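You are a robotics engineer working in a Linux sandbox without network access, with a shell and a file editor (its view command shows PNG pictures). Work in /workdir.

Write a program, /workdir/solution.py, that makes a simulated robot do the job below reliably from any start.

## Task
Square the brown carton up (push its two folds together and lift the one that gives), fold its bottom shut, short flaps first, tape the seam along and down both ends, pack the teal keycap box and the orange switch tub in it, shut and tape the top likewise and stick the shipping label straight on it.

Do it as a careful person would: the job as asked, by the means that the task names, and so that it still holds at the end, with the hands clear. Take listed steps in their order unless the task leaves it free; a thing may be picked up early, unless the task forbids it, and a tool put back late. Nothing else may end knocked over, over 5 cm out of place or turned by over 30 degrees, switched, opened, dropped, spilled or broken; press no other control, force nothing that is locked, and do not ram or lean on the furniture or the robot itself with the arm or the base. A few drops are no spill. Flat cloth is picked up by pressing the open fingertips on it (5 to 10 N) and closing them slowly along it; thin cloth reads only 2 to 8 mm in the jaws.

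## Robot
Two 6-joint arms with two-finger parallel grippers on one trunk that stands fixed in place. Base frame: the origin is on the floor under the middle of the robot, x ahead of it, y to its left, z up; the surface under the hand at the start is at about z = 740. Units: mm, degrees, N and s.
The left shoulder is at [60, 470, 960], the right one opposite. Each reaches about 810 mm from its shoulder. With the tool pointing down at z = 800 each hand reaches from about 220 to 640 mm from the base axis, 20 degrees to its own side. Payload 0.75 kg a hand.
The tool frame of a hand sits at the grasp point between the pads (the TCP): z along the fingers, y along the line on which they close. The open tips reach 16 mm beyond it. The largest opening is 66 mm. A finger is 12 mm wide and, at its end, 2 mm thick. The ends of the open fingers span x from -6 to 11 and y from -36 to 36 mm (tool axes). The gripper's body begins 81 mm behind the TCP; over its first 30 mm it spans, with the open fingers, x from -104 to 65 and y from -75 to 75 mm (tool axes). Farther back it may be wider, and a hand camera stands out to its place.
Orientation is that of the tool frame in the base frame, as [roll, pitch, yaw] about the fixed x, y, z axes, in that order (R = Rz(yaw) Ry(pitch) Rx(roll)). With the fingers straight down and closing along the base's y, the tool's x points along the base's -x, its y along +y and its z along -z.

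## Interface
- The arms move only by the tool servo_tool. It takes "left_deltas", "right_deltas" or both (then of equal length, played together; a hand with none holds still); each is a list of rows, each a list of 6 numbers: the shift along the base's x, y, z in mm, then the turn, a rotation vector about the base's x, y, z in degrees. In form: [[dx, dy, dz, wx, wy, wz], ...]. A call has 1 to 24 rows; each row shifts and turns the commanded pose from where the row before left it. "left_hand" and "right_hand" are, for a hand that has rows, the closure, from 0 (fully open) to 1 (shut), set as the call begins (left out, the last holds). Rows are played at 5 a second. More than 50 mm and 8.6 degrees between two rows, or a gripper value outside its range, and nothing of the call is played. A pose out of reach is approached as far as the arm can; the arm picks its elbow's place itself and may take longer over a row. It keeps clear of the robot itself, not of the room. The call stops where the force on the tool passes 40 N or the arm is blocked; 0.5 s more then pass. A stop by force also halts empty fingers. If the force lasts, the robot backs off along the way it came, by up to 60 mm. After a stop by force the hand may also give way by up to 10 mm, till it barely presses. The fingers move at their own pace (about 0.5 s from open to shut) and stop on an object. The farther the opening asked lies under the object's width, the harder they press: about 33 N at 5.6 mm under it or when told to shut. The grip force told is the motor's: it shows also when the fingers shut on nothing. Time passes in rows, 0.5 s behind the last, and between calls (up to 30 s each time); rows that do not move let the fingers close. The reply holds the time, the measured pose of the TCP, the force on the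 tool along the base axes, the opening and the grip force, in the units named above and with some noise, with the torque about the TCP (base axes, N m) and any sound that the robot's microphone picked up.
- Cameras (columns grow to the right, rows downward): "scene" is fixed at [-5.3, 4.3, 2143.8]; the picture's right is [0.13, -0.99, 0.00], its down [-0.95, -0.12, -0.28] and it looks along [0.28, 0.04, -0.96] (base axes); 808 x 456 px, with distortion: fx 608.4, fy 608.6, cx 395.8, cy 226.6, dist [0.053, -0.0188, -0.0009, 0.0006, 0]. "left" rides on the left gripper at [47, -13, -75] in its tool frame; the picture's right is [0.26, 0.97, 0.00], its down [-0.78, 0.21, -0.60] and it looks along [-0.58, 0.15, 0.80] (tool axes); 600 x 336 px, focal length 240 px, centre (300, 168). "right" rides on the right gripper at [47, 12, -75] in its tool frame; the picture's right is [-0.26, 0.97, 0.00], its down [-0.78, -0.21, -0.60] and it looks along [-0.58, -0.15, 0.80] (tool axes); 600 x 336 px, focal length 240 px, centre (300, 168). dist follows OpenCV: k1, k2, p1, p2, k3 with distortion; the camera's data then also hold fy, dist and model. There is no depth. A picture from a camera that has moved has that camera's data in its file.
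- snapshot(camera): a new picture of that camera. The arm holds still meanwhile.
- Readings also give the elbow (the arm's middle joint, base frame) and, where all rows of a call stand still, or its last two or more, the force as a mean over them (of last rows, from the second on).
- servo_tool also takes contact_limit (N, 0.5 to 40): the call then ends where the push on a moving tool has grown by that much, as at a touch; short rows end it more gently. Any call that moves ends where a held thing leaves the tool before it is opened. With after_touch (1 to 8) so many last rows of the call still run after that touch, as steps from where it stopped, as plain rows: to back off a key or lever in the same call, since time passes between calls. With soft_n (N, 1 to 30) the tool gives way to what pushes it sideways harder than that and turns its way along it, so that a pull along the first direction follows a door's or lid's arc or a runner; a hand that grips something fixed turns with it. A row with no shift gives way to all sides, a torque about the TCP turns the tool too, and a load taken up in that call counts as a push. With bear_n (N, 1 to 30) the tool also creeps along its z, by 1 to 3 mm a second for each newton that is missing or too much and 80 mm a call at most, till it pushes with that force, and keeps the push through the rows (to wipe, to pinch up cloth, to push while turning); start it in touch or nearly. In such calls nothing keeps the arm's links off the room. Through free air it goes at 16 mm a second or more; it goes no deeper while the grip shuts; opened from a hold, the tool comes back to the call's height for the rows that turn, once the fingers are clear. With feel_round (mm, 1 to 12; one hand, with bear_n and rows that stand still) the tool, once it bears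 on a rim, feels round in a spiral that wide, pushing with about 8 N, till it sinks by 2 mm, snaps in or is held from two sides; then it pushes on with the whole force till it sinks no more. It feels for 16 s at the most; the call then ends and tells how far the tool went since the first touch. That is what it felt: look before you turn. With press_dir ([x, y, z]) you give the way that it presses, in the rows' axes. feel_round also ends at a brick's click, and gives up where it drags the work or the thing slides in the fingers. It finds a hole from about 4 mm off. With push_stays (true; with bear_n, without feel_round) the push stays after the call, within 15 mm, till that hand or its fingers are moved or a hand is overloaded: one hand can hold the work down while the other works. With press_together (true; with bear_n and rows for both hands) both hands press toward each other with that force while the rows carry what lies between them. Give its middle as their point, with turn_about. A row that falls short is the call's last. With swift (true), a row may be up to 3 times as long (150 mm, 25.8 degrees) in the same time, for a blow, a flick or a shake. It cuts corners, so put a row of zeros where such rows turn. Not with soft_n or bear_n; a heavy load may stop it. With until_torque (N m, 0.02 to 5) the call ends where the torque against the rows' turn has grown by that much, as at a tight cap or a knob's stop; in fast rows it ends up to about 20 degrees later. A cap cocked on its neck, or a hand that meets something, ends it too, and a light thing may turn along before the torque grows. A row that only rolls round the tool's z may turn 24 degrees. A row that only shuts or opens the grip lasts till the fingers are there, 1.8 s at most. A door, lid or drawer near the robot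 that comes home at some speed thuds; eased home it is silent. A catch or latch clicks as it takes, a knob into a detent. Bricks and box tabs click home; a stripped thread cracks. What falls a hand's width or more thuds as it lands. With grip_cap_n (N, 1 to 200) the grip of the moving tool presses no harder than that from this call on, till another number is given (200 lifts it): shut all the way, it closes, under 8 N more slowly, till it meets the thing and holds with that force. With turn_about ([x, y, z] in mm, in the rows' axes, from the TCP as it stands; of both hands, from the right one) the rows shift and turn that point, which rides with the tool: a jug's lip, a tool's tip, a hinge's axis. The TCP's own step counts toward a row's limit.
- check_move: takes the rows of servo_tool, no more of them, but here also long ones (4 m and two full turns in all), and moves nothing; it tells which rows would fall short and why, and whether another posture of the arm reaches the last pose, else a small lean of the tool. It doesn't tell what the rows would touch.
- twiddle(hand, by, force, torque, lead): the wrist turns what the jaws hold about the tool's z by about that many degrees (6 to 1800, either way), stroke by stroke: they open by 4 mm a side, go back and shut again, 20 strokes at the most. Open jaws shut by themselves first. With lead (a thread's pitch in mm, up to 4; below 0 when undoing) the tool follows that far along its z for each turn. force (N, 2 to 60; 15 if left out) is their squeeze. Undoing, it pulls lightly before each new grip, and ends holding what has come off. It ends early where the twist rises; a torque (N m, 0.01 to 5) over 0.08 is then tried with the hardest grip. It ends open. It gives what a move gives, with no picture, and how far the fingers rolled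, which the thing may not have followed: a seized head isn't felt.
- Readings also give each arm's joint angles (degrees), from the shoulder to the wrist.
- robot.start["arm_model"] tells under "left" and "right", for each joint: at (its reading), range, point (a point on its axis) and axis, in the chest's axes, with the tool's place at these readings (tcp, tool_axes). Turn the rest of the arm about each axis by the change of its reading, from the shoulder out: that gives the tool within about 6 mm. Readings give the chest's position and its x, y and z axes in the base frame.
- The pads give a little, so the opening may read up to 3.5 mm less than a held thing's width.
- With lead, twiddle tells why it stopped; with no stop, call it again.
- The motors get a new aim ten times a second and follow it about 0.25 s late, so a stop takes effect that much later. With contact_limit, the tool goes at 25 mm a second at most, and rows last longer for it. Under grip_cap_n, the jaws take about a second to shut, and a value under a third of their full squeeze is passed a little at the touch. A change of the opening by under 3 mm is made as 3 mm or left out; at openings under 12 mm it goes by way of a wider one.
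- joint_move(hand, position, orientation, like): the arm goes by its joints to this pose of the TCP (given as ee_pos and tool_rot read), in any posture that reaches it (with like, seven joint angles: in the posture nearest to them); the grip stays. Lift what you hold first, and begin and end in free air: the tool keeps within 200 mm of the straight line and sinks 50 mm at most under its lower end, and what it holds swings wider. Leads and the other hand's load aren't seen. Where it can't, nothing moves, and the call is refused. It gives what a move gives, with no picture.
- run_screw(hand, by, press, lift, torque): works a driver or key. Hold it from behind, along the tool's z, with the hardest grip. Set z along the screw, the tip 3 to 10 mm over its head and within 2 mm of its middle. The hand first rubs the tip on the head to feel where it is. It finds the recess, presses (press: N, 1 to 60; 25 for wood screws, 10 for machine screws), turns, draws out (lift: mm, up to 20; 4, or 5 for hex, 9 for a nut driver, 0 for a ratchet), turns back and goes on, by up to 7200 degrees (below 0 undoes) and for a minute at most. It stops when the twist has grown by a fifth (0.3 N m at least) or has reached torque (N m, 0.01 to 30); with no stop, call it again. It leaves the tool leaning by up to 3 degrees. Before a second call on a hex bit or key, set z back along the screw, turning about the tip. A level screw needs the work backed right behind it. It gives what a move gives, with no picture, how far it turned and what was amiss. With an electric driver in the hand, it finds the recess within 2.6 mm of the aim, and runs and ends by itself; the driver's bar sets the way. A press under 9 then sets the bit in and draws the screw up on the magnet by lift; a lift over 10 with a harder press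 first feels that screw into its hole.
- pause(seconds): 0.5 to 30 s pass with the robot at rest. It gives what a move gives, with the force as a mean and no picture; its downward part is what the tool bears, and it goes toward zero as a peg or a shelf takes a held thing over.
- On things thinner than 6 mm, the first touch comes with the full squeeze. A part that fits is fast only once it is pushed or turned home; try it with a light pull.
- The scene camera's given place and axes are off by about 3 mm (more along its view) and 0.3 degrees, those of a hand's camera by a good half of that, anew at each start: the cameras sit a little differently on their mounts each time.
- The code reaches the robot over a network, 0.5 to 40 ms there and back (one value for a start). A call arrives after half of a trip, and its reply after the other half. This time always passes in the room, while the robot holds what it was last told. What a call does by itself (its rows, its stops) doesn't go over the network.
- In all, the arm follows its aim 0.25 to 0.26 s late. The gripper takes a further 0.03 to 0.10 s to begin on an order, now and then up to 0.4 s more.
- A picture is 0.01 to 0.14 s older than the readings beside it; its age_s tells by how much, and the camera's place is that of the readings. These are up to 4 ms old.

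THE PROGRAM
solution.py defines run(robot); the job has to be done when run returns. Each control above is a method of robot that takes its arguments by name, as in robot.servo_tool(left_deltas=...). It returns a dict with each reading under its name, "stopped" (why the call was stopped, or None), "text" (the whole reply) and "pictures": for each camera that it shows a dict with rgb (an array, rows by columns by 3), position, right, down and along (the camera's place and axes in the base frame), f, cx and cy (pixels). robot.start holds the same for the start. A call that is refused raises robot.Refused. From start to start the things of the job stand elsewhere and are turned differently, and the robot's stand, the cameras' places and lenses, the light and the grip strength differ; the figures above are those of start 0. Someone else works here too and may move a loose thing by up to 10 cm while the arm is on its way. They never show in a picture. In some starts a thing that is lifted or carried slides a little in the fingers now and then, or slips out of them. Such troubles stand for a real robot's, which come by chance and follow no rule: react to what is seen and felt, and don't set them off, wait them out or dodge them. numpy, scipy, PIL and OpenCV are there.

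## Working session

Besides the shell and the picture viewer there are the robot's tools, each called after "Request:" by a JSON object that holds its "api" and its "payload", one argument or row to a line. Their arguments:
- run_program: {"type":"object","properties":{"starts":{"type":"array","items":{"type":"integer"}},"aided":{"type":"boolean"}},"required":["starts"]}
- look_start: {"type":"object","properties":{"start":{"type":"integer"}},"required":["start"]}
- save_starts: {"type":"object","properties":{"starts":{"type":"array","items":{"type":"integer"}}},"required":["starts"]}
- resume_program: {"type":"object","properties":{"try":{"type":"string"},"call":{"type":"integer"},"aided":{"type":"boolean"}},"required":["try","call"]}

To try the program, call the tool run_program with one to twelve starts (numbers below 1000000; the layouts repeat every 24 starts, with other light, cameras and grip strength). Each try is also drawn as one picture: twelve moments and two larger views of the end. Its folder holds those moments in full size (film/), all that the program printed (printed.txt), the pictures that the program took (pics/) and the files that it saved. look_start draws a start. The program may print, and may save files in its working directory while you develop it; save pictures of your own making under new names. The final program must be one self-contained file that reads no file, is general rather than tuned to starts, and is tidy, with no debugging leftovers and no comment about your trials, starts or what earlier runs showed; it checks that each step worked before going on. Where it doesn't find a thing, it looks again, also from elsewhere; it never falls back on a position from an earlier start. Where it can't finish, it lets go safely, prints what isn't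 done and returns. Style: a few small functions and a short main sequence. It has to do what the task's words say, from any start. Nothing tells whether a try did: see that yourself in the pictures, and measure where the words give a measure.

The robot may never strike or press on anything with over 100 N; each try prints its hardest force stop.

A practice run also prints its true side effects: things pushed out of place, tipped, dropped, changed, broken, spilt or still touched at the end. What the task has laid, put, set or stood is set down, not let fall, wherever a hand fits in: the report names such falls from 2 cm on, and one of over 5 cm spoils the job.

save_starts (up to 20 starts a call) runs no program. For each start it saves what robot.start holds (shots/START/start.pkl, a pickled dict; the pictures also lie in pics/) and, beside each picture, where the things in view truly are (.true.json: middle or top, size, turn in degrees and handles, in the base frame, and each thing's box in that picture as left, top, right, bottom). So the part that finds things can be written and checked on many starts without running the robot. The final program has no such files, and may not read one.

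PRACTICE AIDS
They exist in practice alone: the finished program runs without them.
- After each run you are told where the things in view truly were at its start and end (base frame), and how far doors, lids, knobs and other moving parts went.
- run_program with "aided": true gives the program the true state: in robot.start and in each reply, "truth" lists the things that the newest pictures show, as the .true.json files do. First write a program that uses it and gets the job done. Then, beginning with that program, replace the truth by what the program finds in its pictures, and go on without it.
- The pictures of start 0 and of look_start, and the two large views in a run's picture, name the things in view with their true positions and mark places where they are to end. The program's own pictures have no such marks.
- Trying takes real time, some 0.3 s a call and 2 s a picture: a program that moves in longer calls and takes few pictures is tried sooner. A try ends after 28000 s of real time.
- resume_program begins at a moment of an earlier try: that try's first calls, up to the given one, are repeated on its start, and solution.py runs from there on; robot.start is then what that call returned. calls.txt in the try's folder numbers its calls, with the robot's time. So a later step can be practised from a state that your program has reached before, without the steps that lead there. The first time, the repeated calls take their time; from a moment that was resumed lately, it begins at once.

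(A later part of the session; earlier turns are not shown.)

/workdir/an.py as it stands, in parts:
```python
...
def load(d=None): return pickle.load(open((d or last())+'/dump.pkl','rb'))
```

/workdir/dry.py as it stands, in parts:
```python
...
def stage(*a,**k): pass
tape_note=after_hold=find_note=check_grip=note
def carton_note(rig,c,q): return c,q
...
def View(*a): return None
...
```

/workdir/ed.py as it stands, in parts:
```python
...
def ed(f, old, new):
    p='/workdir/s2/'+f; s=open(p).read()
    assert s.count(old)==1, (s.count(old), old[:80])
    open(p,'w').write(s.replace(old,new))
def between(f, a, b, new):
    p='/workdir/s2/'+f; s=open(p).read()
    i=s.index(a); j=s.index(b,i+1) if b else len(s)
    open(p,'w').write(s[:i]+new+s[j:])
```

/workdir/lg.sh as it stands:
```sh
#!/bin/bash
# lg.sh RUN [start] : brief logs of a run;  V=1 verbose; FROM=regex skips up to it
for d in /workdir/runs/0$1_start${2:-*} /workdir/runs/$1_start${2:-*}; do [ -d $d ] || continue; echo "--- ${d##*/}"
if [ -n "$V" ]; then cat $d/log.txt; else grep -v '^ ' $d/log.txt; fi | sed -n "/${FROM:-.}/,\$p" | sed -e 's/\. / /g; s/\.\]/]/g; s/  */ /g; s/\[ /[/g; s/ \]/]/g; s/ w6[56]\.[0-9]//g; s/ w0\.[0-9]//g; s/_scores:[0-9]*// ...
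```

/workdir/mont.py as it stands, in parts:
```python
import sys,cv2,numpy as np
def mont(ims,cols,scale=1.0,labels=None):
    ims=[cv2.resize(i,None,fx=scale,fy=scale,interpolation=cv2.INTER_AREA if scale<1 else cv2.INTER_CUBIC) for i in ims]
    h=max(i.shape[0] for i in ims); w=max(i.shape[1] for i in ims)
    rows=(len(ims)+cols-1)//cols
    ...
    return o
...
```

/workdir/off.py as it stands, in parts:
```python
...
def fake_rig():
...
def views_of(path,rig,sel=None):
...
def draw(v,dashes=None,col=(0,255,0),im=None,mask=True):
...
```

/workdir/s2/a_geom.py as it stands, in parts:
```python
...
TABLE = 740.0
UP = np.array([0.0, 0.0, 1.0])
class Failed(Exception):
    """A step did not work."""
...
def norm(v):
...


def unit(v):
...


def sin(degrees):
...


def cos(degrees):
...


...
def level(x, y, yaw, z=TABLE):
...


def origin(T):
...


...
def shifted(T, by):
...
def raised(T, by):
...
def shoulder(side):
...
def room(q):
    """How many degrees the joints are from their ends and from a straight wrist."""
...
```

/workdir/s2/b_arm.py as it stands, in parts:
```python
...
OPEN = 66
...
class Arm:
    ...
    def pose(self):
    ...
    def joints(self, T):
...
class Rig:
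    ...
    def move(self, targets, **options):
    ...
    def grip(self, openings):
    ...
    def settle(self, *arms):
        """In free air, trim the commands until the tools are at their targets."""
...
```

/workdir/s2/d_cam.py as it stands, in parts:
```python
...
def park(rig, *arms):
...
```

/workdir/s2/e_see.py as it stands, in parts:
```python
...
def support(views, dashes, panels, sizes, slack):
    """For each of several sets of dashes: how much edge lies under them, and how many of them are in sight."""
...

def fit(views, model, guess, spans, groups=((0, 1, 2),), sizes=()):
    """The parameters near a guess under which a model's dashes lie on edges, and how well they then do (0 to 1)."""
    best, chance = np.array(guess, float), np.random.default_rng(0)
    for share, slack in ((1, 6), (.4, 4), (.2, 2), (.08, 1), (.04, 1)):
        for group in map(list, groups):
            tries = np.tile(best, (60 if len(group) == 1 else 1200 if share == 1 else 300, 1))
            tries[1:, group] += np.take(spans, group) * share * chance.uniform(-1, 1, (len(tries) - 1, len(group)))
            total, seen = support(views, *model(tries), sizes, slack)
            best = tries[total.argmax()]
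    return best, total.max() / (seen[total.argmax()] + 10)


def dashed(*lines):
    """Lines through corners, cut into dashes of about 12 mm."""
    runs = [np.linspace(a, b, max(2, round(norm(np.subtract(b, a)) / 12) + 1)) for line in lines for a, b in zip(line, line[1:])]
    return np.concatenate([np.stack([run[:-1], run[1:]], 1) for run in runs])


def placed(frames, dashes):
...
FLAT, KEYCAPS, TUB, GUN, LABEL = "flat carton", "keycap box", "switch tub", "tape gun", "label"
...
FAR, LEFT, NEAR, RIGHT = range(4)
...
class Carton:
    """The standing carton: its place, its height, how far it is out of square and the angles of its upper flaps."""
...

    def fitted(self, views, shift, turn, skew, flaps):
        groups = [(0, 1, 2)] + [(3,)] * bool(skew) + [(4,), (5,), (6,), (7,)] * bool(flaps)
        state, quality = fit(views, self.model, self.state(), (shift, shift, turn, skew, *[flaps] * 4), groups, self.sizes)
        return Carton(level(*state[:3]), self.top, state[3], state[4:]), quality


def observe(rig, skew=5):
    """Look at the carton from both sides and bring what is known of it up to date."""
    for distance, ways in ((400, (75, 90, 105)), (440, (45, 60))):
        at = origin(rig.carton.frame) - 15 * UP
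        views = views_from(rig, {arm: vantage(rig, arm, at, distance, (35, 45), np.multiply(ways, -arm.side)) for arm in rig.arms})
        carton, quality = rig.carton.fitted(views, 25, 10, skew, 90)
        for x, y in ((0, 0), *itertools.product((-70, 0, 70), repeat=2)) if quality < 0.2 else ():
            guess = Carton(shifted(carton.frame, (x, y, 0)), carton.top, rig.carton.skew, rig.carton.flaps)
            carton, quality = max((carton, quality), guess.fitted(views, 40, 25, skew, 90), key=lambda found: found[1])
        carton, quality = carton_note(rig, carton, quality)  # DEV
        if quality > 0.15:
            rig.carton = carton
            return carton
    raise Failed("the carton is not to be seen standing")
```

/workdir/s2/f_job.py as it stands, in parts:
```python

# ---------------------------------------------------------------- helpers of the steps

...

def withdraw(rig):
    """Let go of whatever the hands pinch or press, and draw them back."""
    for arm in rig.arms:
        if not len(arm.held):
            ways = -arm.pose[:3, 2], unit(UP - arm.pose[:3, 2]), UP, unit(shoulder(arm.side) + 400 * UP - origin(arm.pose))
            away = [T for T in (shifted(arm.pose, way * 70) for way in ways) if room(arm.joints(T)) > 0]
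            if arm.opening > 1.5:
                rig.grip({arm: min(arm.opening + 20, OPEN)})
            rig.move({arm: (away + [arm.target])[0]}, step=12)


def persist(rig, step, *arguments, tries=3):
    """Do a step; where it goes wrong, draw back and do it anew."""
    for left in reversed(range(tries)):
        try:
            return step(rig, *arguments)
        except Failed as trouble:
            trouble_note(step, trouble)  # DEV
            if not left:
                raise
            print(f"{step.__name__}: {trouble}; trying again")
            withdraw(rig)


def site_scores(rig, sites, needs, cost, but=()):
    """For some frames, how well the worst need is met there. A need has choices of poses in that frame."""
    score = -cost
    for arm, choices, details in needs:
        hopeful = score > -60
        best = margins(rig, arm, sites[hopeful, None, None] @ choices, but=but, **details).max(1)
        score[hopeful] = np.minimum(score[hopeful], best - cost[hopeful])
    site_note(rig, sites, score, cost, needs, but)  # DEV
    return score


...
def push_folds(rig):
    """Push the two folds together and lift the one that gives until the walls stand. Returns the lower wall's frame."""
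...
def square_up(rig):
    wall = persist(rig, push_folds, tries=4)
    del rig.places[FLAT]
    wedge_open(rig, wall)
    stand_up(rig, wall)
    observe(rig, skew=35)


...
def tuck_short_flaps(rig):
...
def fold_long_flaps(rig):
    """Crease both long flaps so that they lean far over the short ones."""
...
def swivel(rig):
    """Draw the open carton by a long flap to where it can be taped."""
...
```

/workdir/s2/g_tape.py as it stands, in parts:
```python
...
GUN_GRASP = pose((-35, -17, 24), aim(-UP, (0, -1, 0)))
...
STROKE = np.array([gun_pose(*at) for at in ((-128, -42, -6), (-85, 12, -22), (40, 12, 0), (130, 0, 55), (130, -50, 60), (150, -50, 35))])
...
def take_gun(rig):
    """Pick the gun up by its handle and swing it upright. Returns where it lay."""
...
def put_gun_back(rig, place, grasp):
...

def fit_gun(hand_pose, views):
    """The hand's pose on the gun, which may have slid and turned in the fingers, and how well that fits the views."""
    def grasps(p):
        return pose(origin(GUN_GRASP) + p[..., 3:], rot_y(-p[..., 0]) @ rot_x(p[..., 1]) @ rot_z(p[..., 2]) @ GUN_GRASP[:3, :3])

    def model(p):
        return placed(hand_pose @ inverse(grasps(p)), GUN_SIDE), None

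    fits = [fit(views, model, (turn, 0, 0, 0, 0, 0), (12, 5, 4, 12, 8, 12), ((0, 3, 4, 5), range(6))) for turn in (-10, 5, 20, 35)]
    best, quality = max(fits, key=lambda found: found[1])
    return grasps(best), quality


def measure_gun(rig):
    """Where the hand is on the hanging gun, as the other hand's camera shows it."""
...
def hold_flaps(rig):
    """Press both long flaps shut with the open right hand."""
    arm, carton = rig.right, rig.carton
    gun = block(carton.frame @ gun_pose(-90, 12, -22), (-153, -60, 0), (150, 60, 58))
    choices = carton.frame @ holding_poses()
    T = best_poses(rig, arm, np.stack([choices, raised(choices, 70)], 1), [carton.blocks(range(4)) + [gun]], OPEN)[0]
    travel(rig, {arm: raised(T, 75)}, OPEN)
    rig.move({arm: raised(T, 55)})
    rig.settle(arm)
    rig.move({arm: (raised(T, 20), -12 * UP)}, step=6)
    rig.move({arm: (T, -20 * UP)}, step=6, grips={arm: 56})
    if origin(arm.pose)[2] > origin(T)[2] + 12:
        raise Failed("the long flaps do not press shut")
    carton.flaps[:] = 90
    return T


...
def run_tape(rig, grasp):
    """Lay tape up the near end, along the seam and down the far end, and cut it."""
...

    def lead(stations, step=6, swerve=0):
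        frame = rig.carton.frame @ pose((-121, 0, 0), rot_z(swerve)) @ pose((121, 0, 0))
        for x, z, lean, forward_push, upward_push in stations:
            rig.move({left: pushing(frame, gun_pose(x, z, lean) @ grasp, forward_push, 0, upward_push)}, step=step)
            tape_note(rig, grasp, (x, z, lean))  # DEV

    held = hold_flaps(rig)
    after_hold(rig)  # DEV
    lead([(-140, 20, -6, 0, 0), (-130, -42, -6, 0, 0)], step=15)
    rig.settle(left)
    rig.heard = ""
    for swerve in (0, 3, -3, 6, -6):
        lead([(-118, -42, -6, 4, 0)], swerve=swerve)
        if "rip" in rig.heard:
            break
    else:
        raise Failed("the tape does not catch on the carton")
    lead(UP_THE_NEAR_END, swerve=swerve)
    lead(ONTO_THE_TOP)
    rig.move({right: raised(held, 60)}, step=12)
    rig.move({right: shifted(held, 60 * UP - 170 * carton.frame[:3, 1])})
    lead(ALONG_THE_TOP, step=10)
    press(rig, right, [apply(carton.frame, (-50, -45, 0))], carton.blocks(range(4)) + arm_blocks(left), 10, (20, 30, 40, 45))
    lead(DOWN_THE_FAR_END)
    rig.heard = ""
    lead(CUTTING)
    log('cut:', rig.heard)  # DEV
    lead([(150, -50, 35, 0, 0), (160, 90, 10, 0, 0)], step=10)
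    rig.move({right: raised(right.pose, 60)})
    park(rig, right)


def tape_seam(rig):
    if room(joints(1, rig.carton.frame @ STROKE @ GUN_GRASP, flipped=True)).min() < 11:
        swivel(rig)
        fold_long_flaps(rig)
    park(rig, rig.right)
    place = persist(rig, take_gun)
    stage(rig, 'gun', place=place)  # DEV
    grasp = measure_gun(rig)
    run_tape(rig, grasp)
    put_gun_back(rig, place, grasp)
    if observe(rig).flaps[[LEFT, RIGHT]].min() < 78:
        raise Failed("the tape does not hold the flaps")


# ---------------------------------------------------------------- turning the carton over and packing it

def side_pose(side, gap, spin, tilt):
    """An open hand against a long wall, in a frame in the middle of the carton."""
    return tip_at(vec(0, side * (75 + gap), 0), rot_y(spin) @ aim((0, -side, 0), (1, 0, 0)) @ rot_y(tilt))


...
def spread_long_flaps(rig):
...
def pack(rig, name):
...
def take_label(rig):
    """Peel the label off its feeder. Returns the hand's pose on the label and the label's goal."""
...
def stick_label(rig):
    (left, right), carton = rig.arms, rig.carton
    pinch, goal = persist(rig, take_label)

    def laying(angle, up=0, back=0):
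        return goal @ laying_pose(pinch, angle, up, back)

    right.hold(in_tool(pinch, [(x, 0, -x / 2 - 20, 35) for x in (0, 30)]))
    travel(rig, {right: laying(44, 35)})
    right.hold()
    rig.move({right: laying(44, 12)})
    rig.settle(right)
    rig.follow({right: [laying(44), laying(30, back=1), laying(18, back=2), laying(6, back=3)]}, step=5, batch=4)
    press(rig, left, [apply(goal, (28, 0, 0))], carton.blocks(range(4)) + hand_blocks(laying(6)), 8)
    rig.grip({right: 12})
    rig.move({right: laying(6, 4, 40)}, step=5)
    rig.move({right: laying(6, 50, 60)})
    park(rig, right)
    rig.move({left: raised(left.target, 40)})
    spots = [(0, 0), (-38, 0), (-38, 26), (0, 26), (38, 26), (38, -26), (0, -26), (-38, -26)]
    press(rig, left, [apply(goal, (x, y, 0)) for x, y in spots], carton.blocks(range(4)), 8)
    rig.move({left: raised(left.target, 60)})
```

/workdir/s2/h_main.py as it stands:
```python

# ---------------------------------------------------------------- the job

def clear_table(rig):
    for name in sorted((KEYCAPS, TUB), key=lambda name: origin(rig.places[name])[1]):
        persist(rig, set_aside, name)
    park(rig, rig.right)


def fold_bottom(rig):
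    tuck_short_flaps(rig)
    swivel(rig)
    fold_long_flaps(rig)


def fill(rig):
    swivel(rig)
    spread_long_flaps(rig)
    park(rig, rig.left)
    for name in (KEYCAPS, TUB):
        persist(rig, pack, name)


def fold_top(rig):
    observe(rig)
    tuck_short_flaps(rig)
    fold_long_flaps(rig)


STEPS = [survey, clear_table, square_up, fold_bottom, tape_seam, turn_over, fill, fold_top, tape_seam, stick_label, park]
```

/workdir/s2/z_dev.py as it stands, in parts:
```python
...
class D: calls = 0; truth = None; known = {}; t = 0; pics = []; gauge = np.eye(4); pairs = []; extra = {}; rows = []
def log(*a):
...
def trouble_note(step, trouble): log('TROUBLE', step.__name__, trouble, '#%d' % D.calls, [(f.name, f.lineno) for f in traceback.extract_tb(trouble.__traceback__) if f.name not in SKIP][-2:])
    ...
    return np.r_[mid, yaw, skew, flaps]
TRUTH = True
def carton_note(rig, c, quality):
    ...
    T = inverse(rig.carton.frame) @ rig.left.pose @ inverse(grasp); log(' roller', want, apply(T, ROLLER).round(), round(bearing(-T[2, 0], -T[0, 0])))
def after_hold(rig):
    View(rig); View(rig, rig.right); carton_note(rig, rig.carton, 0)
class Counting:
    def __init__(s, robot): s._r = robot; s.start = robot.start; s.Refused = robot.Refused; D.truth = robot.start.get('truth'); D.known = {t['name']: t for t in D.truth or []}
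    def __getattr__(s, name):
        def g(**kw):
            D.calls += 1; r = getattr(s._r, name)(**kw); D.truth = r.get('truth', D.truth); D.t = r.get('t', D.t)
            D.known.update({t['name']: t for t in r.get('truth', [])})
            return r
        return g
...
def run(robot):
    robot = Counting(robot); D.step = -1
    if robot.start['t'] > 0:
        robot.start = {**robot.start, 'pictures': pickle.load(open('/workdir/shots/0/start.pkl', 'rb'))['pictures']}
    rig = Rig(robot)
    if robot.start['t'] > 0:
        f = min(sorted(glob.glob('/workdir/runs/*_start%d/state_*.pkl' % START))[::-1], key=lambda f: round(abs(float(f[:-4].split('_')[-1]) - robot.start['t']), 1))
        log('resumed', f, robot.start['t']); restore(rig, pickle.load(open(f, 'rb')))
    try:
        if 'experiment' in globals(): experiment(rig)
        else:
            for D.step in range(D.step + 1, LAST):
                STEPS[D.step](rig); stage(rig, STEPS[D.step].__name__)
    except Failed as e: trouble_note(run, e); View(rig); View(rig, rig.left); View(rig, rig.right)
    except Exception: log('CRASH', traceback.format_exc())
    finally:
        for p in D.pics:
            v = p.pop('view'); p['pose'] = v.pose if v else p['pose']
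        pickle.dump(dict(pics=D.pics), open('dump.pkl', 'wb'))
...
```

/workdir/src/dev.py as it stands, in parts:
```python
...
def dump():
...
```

```bash
cd /workdir; cat ed.py; python3 - <<'EOF'
from ed import *
ed('e_see.py','def fit(views, model, guess, spans, groups=((0, 1, 2),), sizes=()):','def fit(views, model, guess, spans, groups=((0, 1, 2),), sizes=(), doubt=lambda tries: 0):')
ed('e_see.py','''            best = tries[total.argmax()]
    return best, total.max() / (seen[total.argmax()] + 10)''','''            winner = (total - doubt(tries)).argmax()
            best = tries[winner]
    return best, total[winner] / (seen[winner] + 10)''')
between('e_see.py','    def fitted(self','def observe','''    def fitted(self, views, shift, turn, skew, flaps):
        def doubt(states):
            angles = states[:, 4:]
            return (8 * (1 - np.exp(-((angles - self.flaps) / 20) ** 2)) + np.maximum(angles - 92, 0)).sum(1)

        groups = [(0, 1, 2), (0, 1, 2, 3), (3,)] + [(4,), (5,), (6,), (7,)] * bool(flaps)
        state, quality = fit(views, self.model, self.state(), (shift, shift, turn, skew, *[flaps] * 4), groups, self.sizes, doubt)
        return Carton(level(*state[:3]), self.top, state[3], state[4:]), quality

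    def sought(self, views, skew=5, flaps=90):
        """The carton as some views show it, even if it has been moved, and how well it fits them."""
        found = [self.fitted(views, 25, 10, skew, flaps)]
        for shift in itertools.product((-75, 0, 75), repeat=2) if found[0][1] < 0.25 else ():
            found.append(Carton(shifted(self.frame, (*shift, 0)), self.top, self.skew, self.flaps).fitted(views, 42, 20, skew, flaps))
        return max(found, key=lambda pair: pair[1])


''')
between('e_see.py','        carton, quality = rig.carton.fitted(views, 25','        carton, quality = carton_note','''        carton, quality = rig.carton.sought(views, skew)
''')
EOF
cat > t4.py <<'EOF'
from off import *
rig=fake_rig()
cases=[]; rng=np.random.default_rng(1)
for d in sorted(glob.glob('runs/%s_start*'%sys.argv[1])):
    P=pickle.load(open(d+'/dump.pkl','rb'))['pics']
    for i,p in enumerate(P):
        if 'fit' in p and p['fit'][1]>0 and p['fit'][2] is not None: cases.append((d,i,p['carton'],p['fit']))
for d,i,(top,prior),(st,q,t) in cases:
    views=views_of(d,rig,[i-2,i-1,i]); s=''
    for n in range(2):
        a=rng.uniform(0,360); p=prior+n*np.r_[100*cos(a),100*sin(a),rng.uniform(-15,15),0,0,0,0,0]; t0=time.time()
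        c,q=Carton(level(*p[:3]),top,p[3],p[4:]).sought(views,35 if i<33 else abs(p[3])+5)
        e=np.nan_to_num(c.state()-t); bad=np.abs(e[:2]).max()>3.5 or abs(e[2])>2.5 or abs(e[3])>3 or np.abs(e[4:]).max()>8
        s+=' q%.2f %s %.0fs'%(q,np.int32(np.rint(e)) if bad else 'ok',time.time()-t0)
    print(d[-1],i,s)
EOF
python3 t4.py 069
```

```text
# ed(file, old, new): replace exactly once in s2/
def ed(f, old, new):
    p='/workdir/s2/'+f; s=open(p).read()
    assert s.count(old)==1, (s.count(old), old[:80])
    open(p,'w').write(s.replace(old,new))
def between(f, a, b, new):
    p='/workdir/s2/'+f; s=open(p).read()
    i=s.index(a); j=s.index(b,i+1) if b else len(s)
    open(p,'w').write(s[:i]+new+s[j:])
Still running in the background as job /tmp/bash_jobs.1000/369718f54c7e (pid 10119).
```

```bash
tail -n +9 /tmp/bash_jobs.1000/369718f54c7e/stdout; cat /tmp/bash_jobs.1000/369718f54c7e/stderr
```

```text
    open(p,'w').write(s[:i]+new+s[j:])
0 33  q0.26 ok 4s q0.27 ok 22s
0 36  q0.33 ok 3s q0.33 ok 24s
0 39  q0.33 ok 3s q0.33 ok 21s
0 42  q0.30 ok 3s q0.30 ok 21s
0 45  q0.28 ok 3s q0.28 ok 23s
0 48  q0.29 ok 2s q0.28 ok 21s
0 51  q0.32 ok 2s q0.32 ok 22s
0 62  q0.24 ok 27s q0.24 ok 28s
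0 65  q0.25 [-4 -2  0  1 -3 -2  3  2] 27s q0.25 ok 23s
0 68  q0.24 ok 27s q0.24 ok 22s
0 71  q0.26 ok 2s q0.26 ok 20s
0 80  q0.26 ok 3s q0.26 ok 26s
0 83  q0.34 ok 3s q0.34 ok 27s
0 86  q0.31 ok 3s q0.31 ok 24s
0 89  q0.29 ok 3s q0.30 ok 27s
0 92  q0.29 ok 3s q0.29 ok 20s
0 95  q0.29 ok 3s q0.28 [ -1   0   0  -1   4   2 -11   2] 20s
0 98  q0.35 ok 3s q0.34 ok 19s
1 33  q0.31 ok 3s q0.30 ok 23s
1 36  q0.39 ok 3s q0.39 ok 26s
1 39  q0.33 ok 3s q0.33 ok 27s
1 42  q0.33 ok 3s q0.32 ok 23s
1 45  q0.35 ok 2s q0.35 ok 21s
1 48  q0.34 [ 0  0  0  3  2 -1 -2 -1] 3s q0.34 ok 24s
1 59  q0.26 ok 3s q0.25 ok 26s
1 62  q0.28 [  1   1   0   0  -3 -15  -4   2] 2s q0.27 [  1   1   0   0  -3 -14  -5   2] 21s
1 65  q0.30 [ 4 -1  0  0  2 -1 -3  2] 2s q0.31 [ 4 -1  0  1  2 -2 -3  3] 20s
1 68  q0.29 ok 2s q0.30 ok 19s
1 71  q0.31 ok 3s q0.30 ok 23s
1 80  q0.30 ok 2s q0.30 ok 21s
1 83  q0.35 ok 2s q0.36 ok 22s
1 86  q0.35 ok 3s q0.35 ok 19s
1 89  q0.34 ok 2s q0.34 ok 19s
1 92  q0.35 ok 2s q0.35 ok 18s
1 95  q0.36 ok 2s q0.36 ok 20s
1 106  q0.27 ok 3s q0.27 [  2   2   0   3  -5 -20  -5   2] 19s
3 33  q0.27 ok 2s q0.26 ok 21s
6 35  q0.29 ok 2s q0.29 ok 22s
6 38  q0.34 ok 3s q0.34 ok 22s
6 41  q0.32 ok 3s q0.32 ok 24s
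6 44  q0.32 ok 3s q0.32 ok 23s
6 47  q0.34 ok 2s q0.32 ok 27s
6 50  q0.36 ok 3s q0.35 ok 24s
```

```bash
cd /workdir; ls runs/069_start6 runs/069_start3; V=1 FROM="STAGE gun" ./lg.sh 69 6 | head -50 | cut -c1-170; grep -h "^carton" runs/069_start3/log.txt | tail -3; ./lg.sh 69 3 | tail -4
```

```text
runs/069_start3:
calls.txt
dump.pkl
film
film.png
log.txt
pics
printed.txt
solution.py
state_108.20.pkl
state_158.20.pkl
state_265.90.pkl

runs/069_start6:
calls.txt
dump.pkl
film
film.png
log.txt
pics
printed.txt
solution.py
state_109.80.pkl
state_158.10.pkl
state_284.30.pkl
state_446.40.pkl
state_493.00.pkl
--- 069_start6
== gun call 303 t 493 cpu 49
 #304 measure_gun:1579 l[185 -77 1139] e[-6 0 -3] F[1 0 -1] w21.9 bbf=43 bw=91 fbf=49 lbf=87 rbf=87 rw=88
 #305 measure_gun:1580 l[195 -77 1143] e[5 0 1] F[-1 7 -4] w21.9 bbf=43 bw=91 fbf=49 lbf=87 rbf=87 rw=88
 #306 measure_gun:1580 l[188 -78 1140] e[-3 -1 -2] F[1 -9 -4] w21.9 bbf=43 bw=91 fbf=49 lbf=87 rbf=87 rw=88
 #307 measure_gun:1580 l[190 -76 1142] e[0 0 0] F[2 -9 -3] w21.9 bbf=43 bw=91 fbf=49 lbf=87 rbf=87 rw=88
 plan measure_gun:1583 r 17
 #308 measure_gun:1583 r[304 -194 1124] e[-2 0 -1] F[-7 -2 -2] bbf=43 bw=91 fbf=49 lbf=87 rbf=87 rw=88
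 #309 measure_gun:1583 bbf=43 bw=91 fbf=49 lbf=87 rbf=87 rw=88
 #310 PIC 53 scene
 #311 PIC 54 right
 plan measure_gun:1583 r 20
 #312 measure_gun:1583 r[124 -221 1158] e[-1 1 -2] F[0 3 3] bbf=43 bw=91 fbf=49 lbf=87 rbf=87 rw=88
 #313 measure_gun:1583 bbf=43 bw=91 fbf=49 lbf=87 rbf=87 rw=88
 #314 PIC 55 scene
 #315 PIC 56 right
true slip [34.2 -9.7 -2.9] [-2.3 -0.5 0.2 -2.5 -1.2 -0.6]
 plan hold_flaps:1593 r 20
 route hold_flaps:1594 r 4 16
 #316 hold_flaps:1594 r[429 14 1002] e[-3 0 2] F[0 2 2] bbf=43 bw=91 fbf=49 lbf=87 rbf=87 rw=88
 #317 hold_flaps:1595 r[430 15 984] e[-3 0 4] F[1 2 3] bbf=43 bw=91 fbf=49 lbf=87 rbf=87 rw=88
 #318 hold_flaps:1596 r[432 15 977] e[0 0 -3] F[-8 -10 -2] bbf=43 bw=91 fbf=49 lbf=87 rbf=87 rw=88
 #319 hold_flaps:1596 r[434 14 981] e[2 -1 1] F[-8 -11 -3] bbf=43 bw=91 fbf=49 lbf=87 rbf=87 rw=88
 #320 hold_flaps:1596 r[433 14 978] e[1 0 -2] F[9 11 1] bbf=43 bw=91 fbf=49 lbf=87 rbf=87 rw=88
 #321 hold_flaps:1597 r[430 13 935] e[-2 -2 -10] F[1 0 2] bbf=43 bw=91 fbf=49 lbf=87 rbf=87 rw=88
 #322 hold_flaps:1598 r[429 10 902] e[-4 -4 -24] F[1 1 3] w55.8 bbf=43 bw=91 fbf=56 lbf=88 rbf=87 rw=88
 #323 PIC 57 scene
 #324 PIC 58 right
carton #324 P56 q0.00 [379 -2 20 1 90 90 90 90] true [298 -71 18 1 88 57 88 44]
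 #325 run_tape:1627 l[203 -76 1127] e[3 0 15] F[-1 7 -1] w22.2 bbf=66 bw=91 fbf=57 lbf=88 lw=88 rbf=88 rw=88
 roller (-140, 20, -6) [-134 -6 36] -7
 #326 run_tape:1627 l[200 -80 1097] e[-10 -7 47] F[-2 -5 21] w22.8 bbf=90 bw=91 fbf=57 lbf=90 lw=88 rbf=90 rw=88
 roller (-130, -42, -6) [-143 -25 5] -6
 #327 run_tape:1628 l[198 -78 1092] e[-12 -5 42] F[-7 -2 26] w23.4 bbf=90 bw=91 fbf=57 lbf=90 lw=88 rbf=90 rw=88
 #328 run_tape:1628 l[199 -77 1090] e[-10 -5 41] F[-4 0 26] w23.1 bbf=90 bw=91 fbf=57 lbf=90 lw=88 rbf=90 rw=88
 #329 run_tape:1628 l[199 -77 1090] e[-10 -5 40] F[-6 -1 28] w23.1 bbf=90 bw=91 fbf=57 lbf=90 lw=88 rbf=90 rw=88
 #330 run_tape:1631 l[222 -70 1087] e[2 -1 37] F[-6 -6 24] w23.1 bbf=90 bw=91 fbf=57 lbf=90 lw=88 rbf=90 rw=88
 roller (-118, -42, -6) [-113 -16 -4] -7
 #331 run_tape:1631 l[230 -71 1083] e[8 0 33] F[-6 6 18] w23.1 bbf=90 bw=91 fbf=57 lbf=90 lw=88 rbf=90 rw=88
 roller (-118, -42, -6) [-103 -16 -7] -8
 #332 run_tape:1631 l[237 -62 1085] e[17 4 35] F[-1 -8 20] w23.1 bbf=90 bw=91 fbf=57 lbf=90 lw=88 rbf=90 rw=88
 roller (-118, -42, -6) [-94 -14 -5] -8
 #333 run_tape:1631 l[227 -74 1078] e[3 -2 28] F[-6 5 17] w23.4 bbf=90 bw=91 fbf=57 lbf=90 lw=88 rbf=90 rw=88
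 roller (-118, -42, -6) [-107 -13 -12] -8
[74.1 8.7 97.9 174.3 -17.5 179.4]
TROUBLE run the left arm does not reach [219 -64 1050] #333 [('rows_needed', 255), ('leg', 248)]
 #334 PIC 59 scene
 #335 PIC 60 left
 #336 PIC 61 right
carton #175 P31 q0.24 [371 150  87  11  34   1  -1  -2] true [371. 151.  85.   9.  32.  -3.   0.  -1.]
gain 10.2
carton #175 P31 q0.24 [371 150 87 11 34 1 -1 -2] true [371 151 85 9 32 -3 0 -1]
== square_up call 176 t 266 cpu 29
TROUBLE run a move was stopped: stopped in row 6 (left hand): the force on the tool passed its limit at 40 N (the readings are from after the stop); the commanded pose is now the measured one #182 [('
```

View /workdir/start0/pics/000_scene.png

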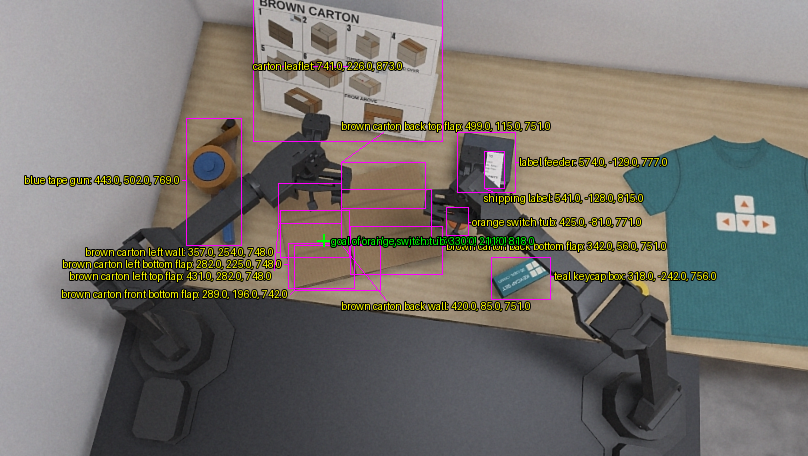

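```bash
cd /workdir; cat > t5.py <<'EOF'
from off import *
rig=fake_rig(); o=[]; rng=np.random.default_rng(1)
for d in sorted(glob.glob('runs/%s_start*'%sys.argv[1])):
    P=pickle.load(open(d+'/dump.pkl','rb'))['pics']
    for i,p in enumerate(P):
        if 'fit' in p and p['fit'][1]==0:
            top,prior=p['carton']; t=p['fit'][2]; views=views_of(d,rig,[i-1,i]); s=''
            for sh in (0,15,40,100):
                a=rng.uniform(0,360); q0=prior+np.r_[sh*cos(a),sh*sin(a),0,0,0,0,0,0]
                c,q=Carton(level(*q0[:3]),top,q0[3],q0[4:]).fitted(views,20,6,0,0); s+=' | %d q%.2f %s'%(sh,q,np.int32(np.rint(c.state()-t)[:3]))
                if sh==0: o.append(draw(views[1],c.model(c.state()[None])[0][0]))
            print(d[-1],i,s)
cv2.imwrite('v/a.png',mont(o,3,.7,[str(i) for i in range(len(o))]))
EOF
python3 t5.py 069
```

```text
0 59  | 0 q0.23 [ 3  0 -1] | 15 q0.24 [ 2  0 -1] | 40 q0.24 [ 2  0 -1] | 100 q0.12 [104 -43  -1]
0 116  | 0 q0.25 [ 0 -3 -2] | 15 q0.25 [ 0 -3 -2] | 40 q0.25 [ 0 -3 -2] | 100 q0.13 [-51  69   2]
1 56  | 0 q0.14 [-2  3 -1] | 15 q0.15 [-2  3 -2] | 40 q0.10 [ 8 -3 10] | 100 q0.13 [-67 -54  -3]
1 103  | 0 q0.22 [-3 -1  2] | 15 q0.21 [-3  0  2] | 40 q0.21 [-4 -1  2] | 100 q0.11 [-110   30    8]
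6 58  | 0 q0.12 [76 57  3] | 15 q0.12 [77 55  2] | 40 q0.12 [117 121   3] | 100 q0.12 [108 156   3]
```

View /workdir/v/a.png

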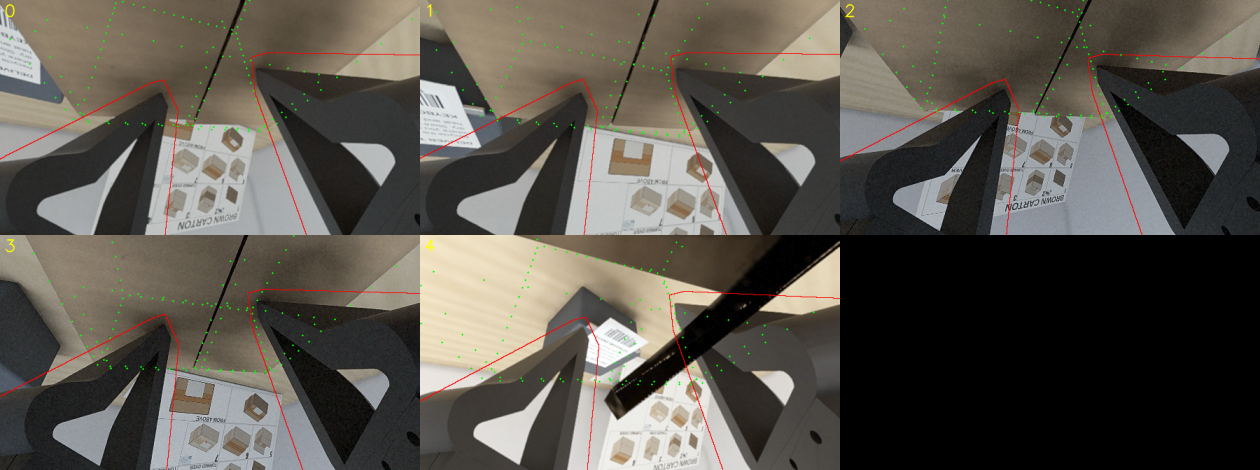

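```bash
cd /workdir; python3 - <<'EOF'
from ed import *
ed('e_see.py','''def dashed(*lines):
    """Lines through corners, cut into dashes of about 12 mm."""
    runs = [np.linspace(a, b, max(2, round(norm(np.subtract(b, a)) / 12) + 1))''','''def dashed(*lines, length=12):
    """Lines through corners, cut into dashes."""
    runs = [np.linspace(a, b, max(2, round(norm(np.subtract(b, a)) / length) + 1))''')
EOF
cat > t5.py <<'EOF'
from off import *
rig=fake_rig(); o=[]; rng=np.random.default_rng(1)
seam=dashed([(0,0,0),(107,0,0)],length=3); end=dashed([(107,-77,0),(107,77,0)],length=3)
for d in sorted(glob.glob('runs/%s_start*'%sys.argv[1])):
    P=pickle.load(open(d+'/dump.pkl','rb'))['pics']
    for i,p in enumerate(P):
        if 'fit' in p and p['fit'][1]==0:
            top,prior=p['carton']; t=p['fit'][2]; views=views_of(d,rig,[i]); s=''
            for sh in ((0,0),(-25,0),(25,0),(-60,0),(0,25),(0,-50)):
                F=level(*prior[:3],TABLE+top)@pose((*sh,0))
                b,q=fit(views,lambda p:(placed(F@level(*p.T,0),np.r_[seam,end]),None),(0,0,0),(7,7,3))
                qs=[support(views,placed(F@level(*b[:,None],0),D),None,(),1) for D in (seam,end)]
                s+=' | %s %.2f %.2f'%(np.int32(np.rint(b)),*[a[0]/(n[0]+2) for a,n in qs])
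            print(d[-1],i,s)
EOF
python3 t5.py 069
```

```text
0 59  | [-10  -1   0] 0.46 0.33 | [11  1 -2] 0.42 0.28 | [-6 -1  1] 0.45 0.02 | [ 5  0 -1] 0.37 0.07 | [-11  10  -1] 0.04 0.33 | [-4 -2  5] 0.04 0.28
0 116  | [-8 -1 -2] 0.45 0.01 | [11 -4  0] 0.46 0.30 | [-11  -4   2] 0.36 0.06 | [ 5  1 -3] 0.42 0.08 | [ 0  5 -5] 0.04 0.18 | [-11   8   2] 0.02 0.23
1 56  | [-7  0 -1] 0.44 0.33 | [11  0  0] 0.45 0.00 | [-4 -1  1] 0.37 0.03 | [ 5  3 -3] 0.38 0.05 | [-7 -3 -4] 0.03 0.37 | [-6 -5  2] 0.04 0.18
1 103  | [-11  -2   0] 0.46 0.28 | [12  0 -1] 0.46 0.28 | [-11  -1   0] 0.42 0.13 | [-1  1 -2] 0.43 0.05 | [-11   8   4] 0.03 0.22 | [-3  6 -2] 0.06 0.11
6 58  | [ 6 -8  0] 0.11 -0.03 | [-6 -8 -2] 0.07 0.07 | [ 4 -8  1] 0.19 0.04 | [8 3 4] 0.17 0.10 | [-10  10  -2] 0.44 0.03 | [-2  5  1] 0.11 0.15
```

```bash
cd /workdir; python3 - <<'EOF'
from ed import *
ed('e_see.py','if found[0][1] < 0.25 else ()','if found[0][1] < 0.235 else ()')
ed('e_see.py','        if quality > 0.15:\n            rig.carton','        if quality > 0.2:\n            rig.carton')
between('f_job.py','def persist','def site_scores','''def persist(rig, step, *arguments, tries=4):
    """Do a step; where it goes wrong, draw back, look at the carton and do it anew."""
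    for attempt in range(1, tries + 1):
        try:
            if attempt > 1 and rig.carton:
                observe(rig, skew=12)
            return step(rig, *arguments)
        except Failed as trouble:
            trouble_note(step, trouble)  # DEV
            withdraw(rig)
            if attempt == tries:
                raise
            print(f"{trouble}: trying again")


''')
ed('f_job.py','wall = persist(rig, push_folds, tries=4)','wall = push_folds(rig)')
ed('g_tape.py','''    if origin(arm.pose)[2] > origin(T)[2] + 12:
        raise Failed("the long flaps do not press shut")
    carton.flaps[:] = 90
    return T
''','''    seam = dashed([(0, 0, 0), (107, 0, 0)], length=3)
    found, quality = fit([View(rig, arm)], lambda p: (placed(carton.frame @ level(*p.T, 0), seam), None), (0, 0, 0), (0, 6, 3))
    log('seam', found, round(quality, 2), 'height', origin(arm.pose)[2] - origin(T)[2])  # DEV
    if abs(origin(arm.pose)[2] - origin(T)[2]) > 12 or quality < 0.25 or abs(found[1] + 50 * sin(found[2])) > 8:
        raise Failed("the long flaps do not press shut")
    carton.flaps[:] = 90
    return T
''')
ed('g_tape.py','    after_hold(rig)  # DEV\n','')
ed('g_tape.py','''    rig.settle(left)
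    rig.heard = ""
''','''    if origin(left.pose)[2] > origin(left.target)[2] + 18:
        raise Failed("the tape gun does not get down beside the carton")
    rig.settle(left)
    rig.heard = ""
''')
between('g_tape.py','def tape_seam','# ------','''def tape_seam(rig):
    if room(joints(1, rig.carton.frame @ STROKE @ GUN_GRASP, flipped=True)).min() < 11:
        swivel(rig)
    fold_long_flaps(rig)
    park(rig, rig.right)
    place, grasp = take_gun(rig), GUN_GRASP
    try:
        grasp = measure_gun(rig)
        run_tape(rig, grasp)
    except Failed:
        withdraw(rig)
        raise
    finally:
        park(rig, rig.right)
        put_gun_back(rig, place, grasp)
    if observe(rig).flaps[[LEFT, RIGHT]].min() < 65:
        raise Failed("the tape does not hold the flaps")


''')
ed('g_tape.py','''    rig.move({right: raised(right.pose, 60)})
    park(rig, right)
''','''    rig.move({right: raised(right.pose, 60)})
''')
between('f_job.py','def withdraw','def persist','''def withdraw(rig):
    """Let go of whatever the hands pinch or press, and draw them back. What they carry is lifted."""
    for arm in rig.arms:
        back = UP if len(arm.held) else -arm.pose[:3, 2]
        ways = back, unit(UP + back), UP, unit(shoulder(arm.side) + 400 * UP - origin(arm.pose))
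        away = [T for T in (shifted(arm.pose, way * 70) for way in ways) if room(arm.joints(T)) > 0]
        if arm.opening > 1.5 and not len(arm.held):
            rig.grip({arm: min(arm.opening + 20, OPEN)})
        rig.move({arm: (away + [arm.target])[0]}, step=12)


''')
ed('g_tape.py','pinch, goal = persist(rig, take_label)','pinch, goal = take_label(rig)')
open('/workdir/s2/h_main.py','w').write('''

# ---------------------------------------------------------------- the job

def clear_table(rig):
    for name in sorted((KEYCAPS, TUB), key=lambda name: origin(rig.places[name])[1]):
        persist(rig, set_aside, name)
    park(rig, rig.right)


def fold_flaps(rig):
    tuck_short_flaps(rig)
    swivel(rig)
    fold_long_flaps(rig)


def fill(rig):
    swivel(rig)
    spread_long_flaps(rig)
    for name in (KEYCAPS, TUB):
        if name in rig.places:
            park(rig, rig.left)
            pack(rig, name)
    observe(rig)


STEPS = [survey, clear_table, square_up, fold_flaps, tape_seam, turn_over, fill, fold_flaps, tape_seam, stick_label, park]
''')
ed('z_dev.py','STEPS[D.step](rig); stage','persist(rig, STEPS[D.step]); stage')
ed('z_dev.py','TRUTH = True','TRUTH = False')
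between('z_dev.py','def after_hold','class Counting','')
EOF
sed -i 's/tape_note=after_hold=/tape_note=/; s/^def fit_gun/def fit(*a): return np.zeros(3),1\ndef fit_gun/' dry.py; ./mk.sh; python3 dry.py 0 | tail -3
```

```text
    site taping_scores:1553 [356.  35.] 31 margins [5, 8, 20, 17, 1, 20] score -2 here -2
    seam [0. 0. 0.] 1 height -3.267204408530233e-05
    calls 385 cpu 15 wedge_open/l/tape gun:3
```

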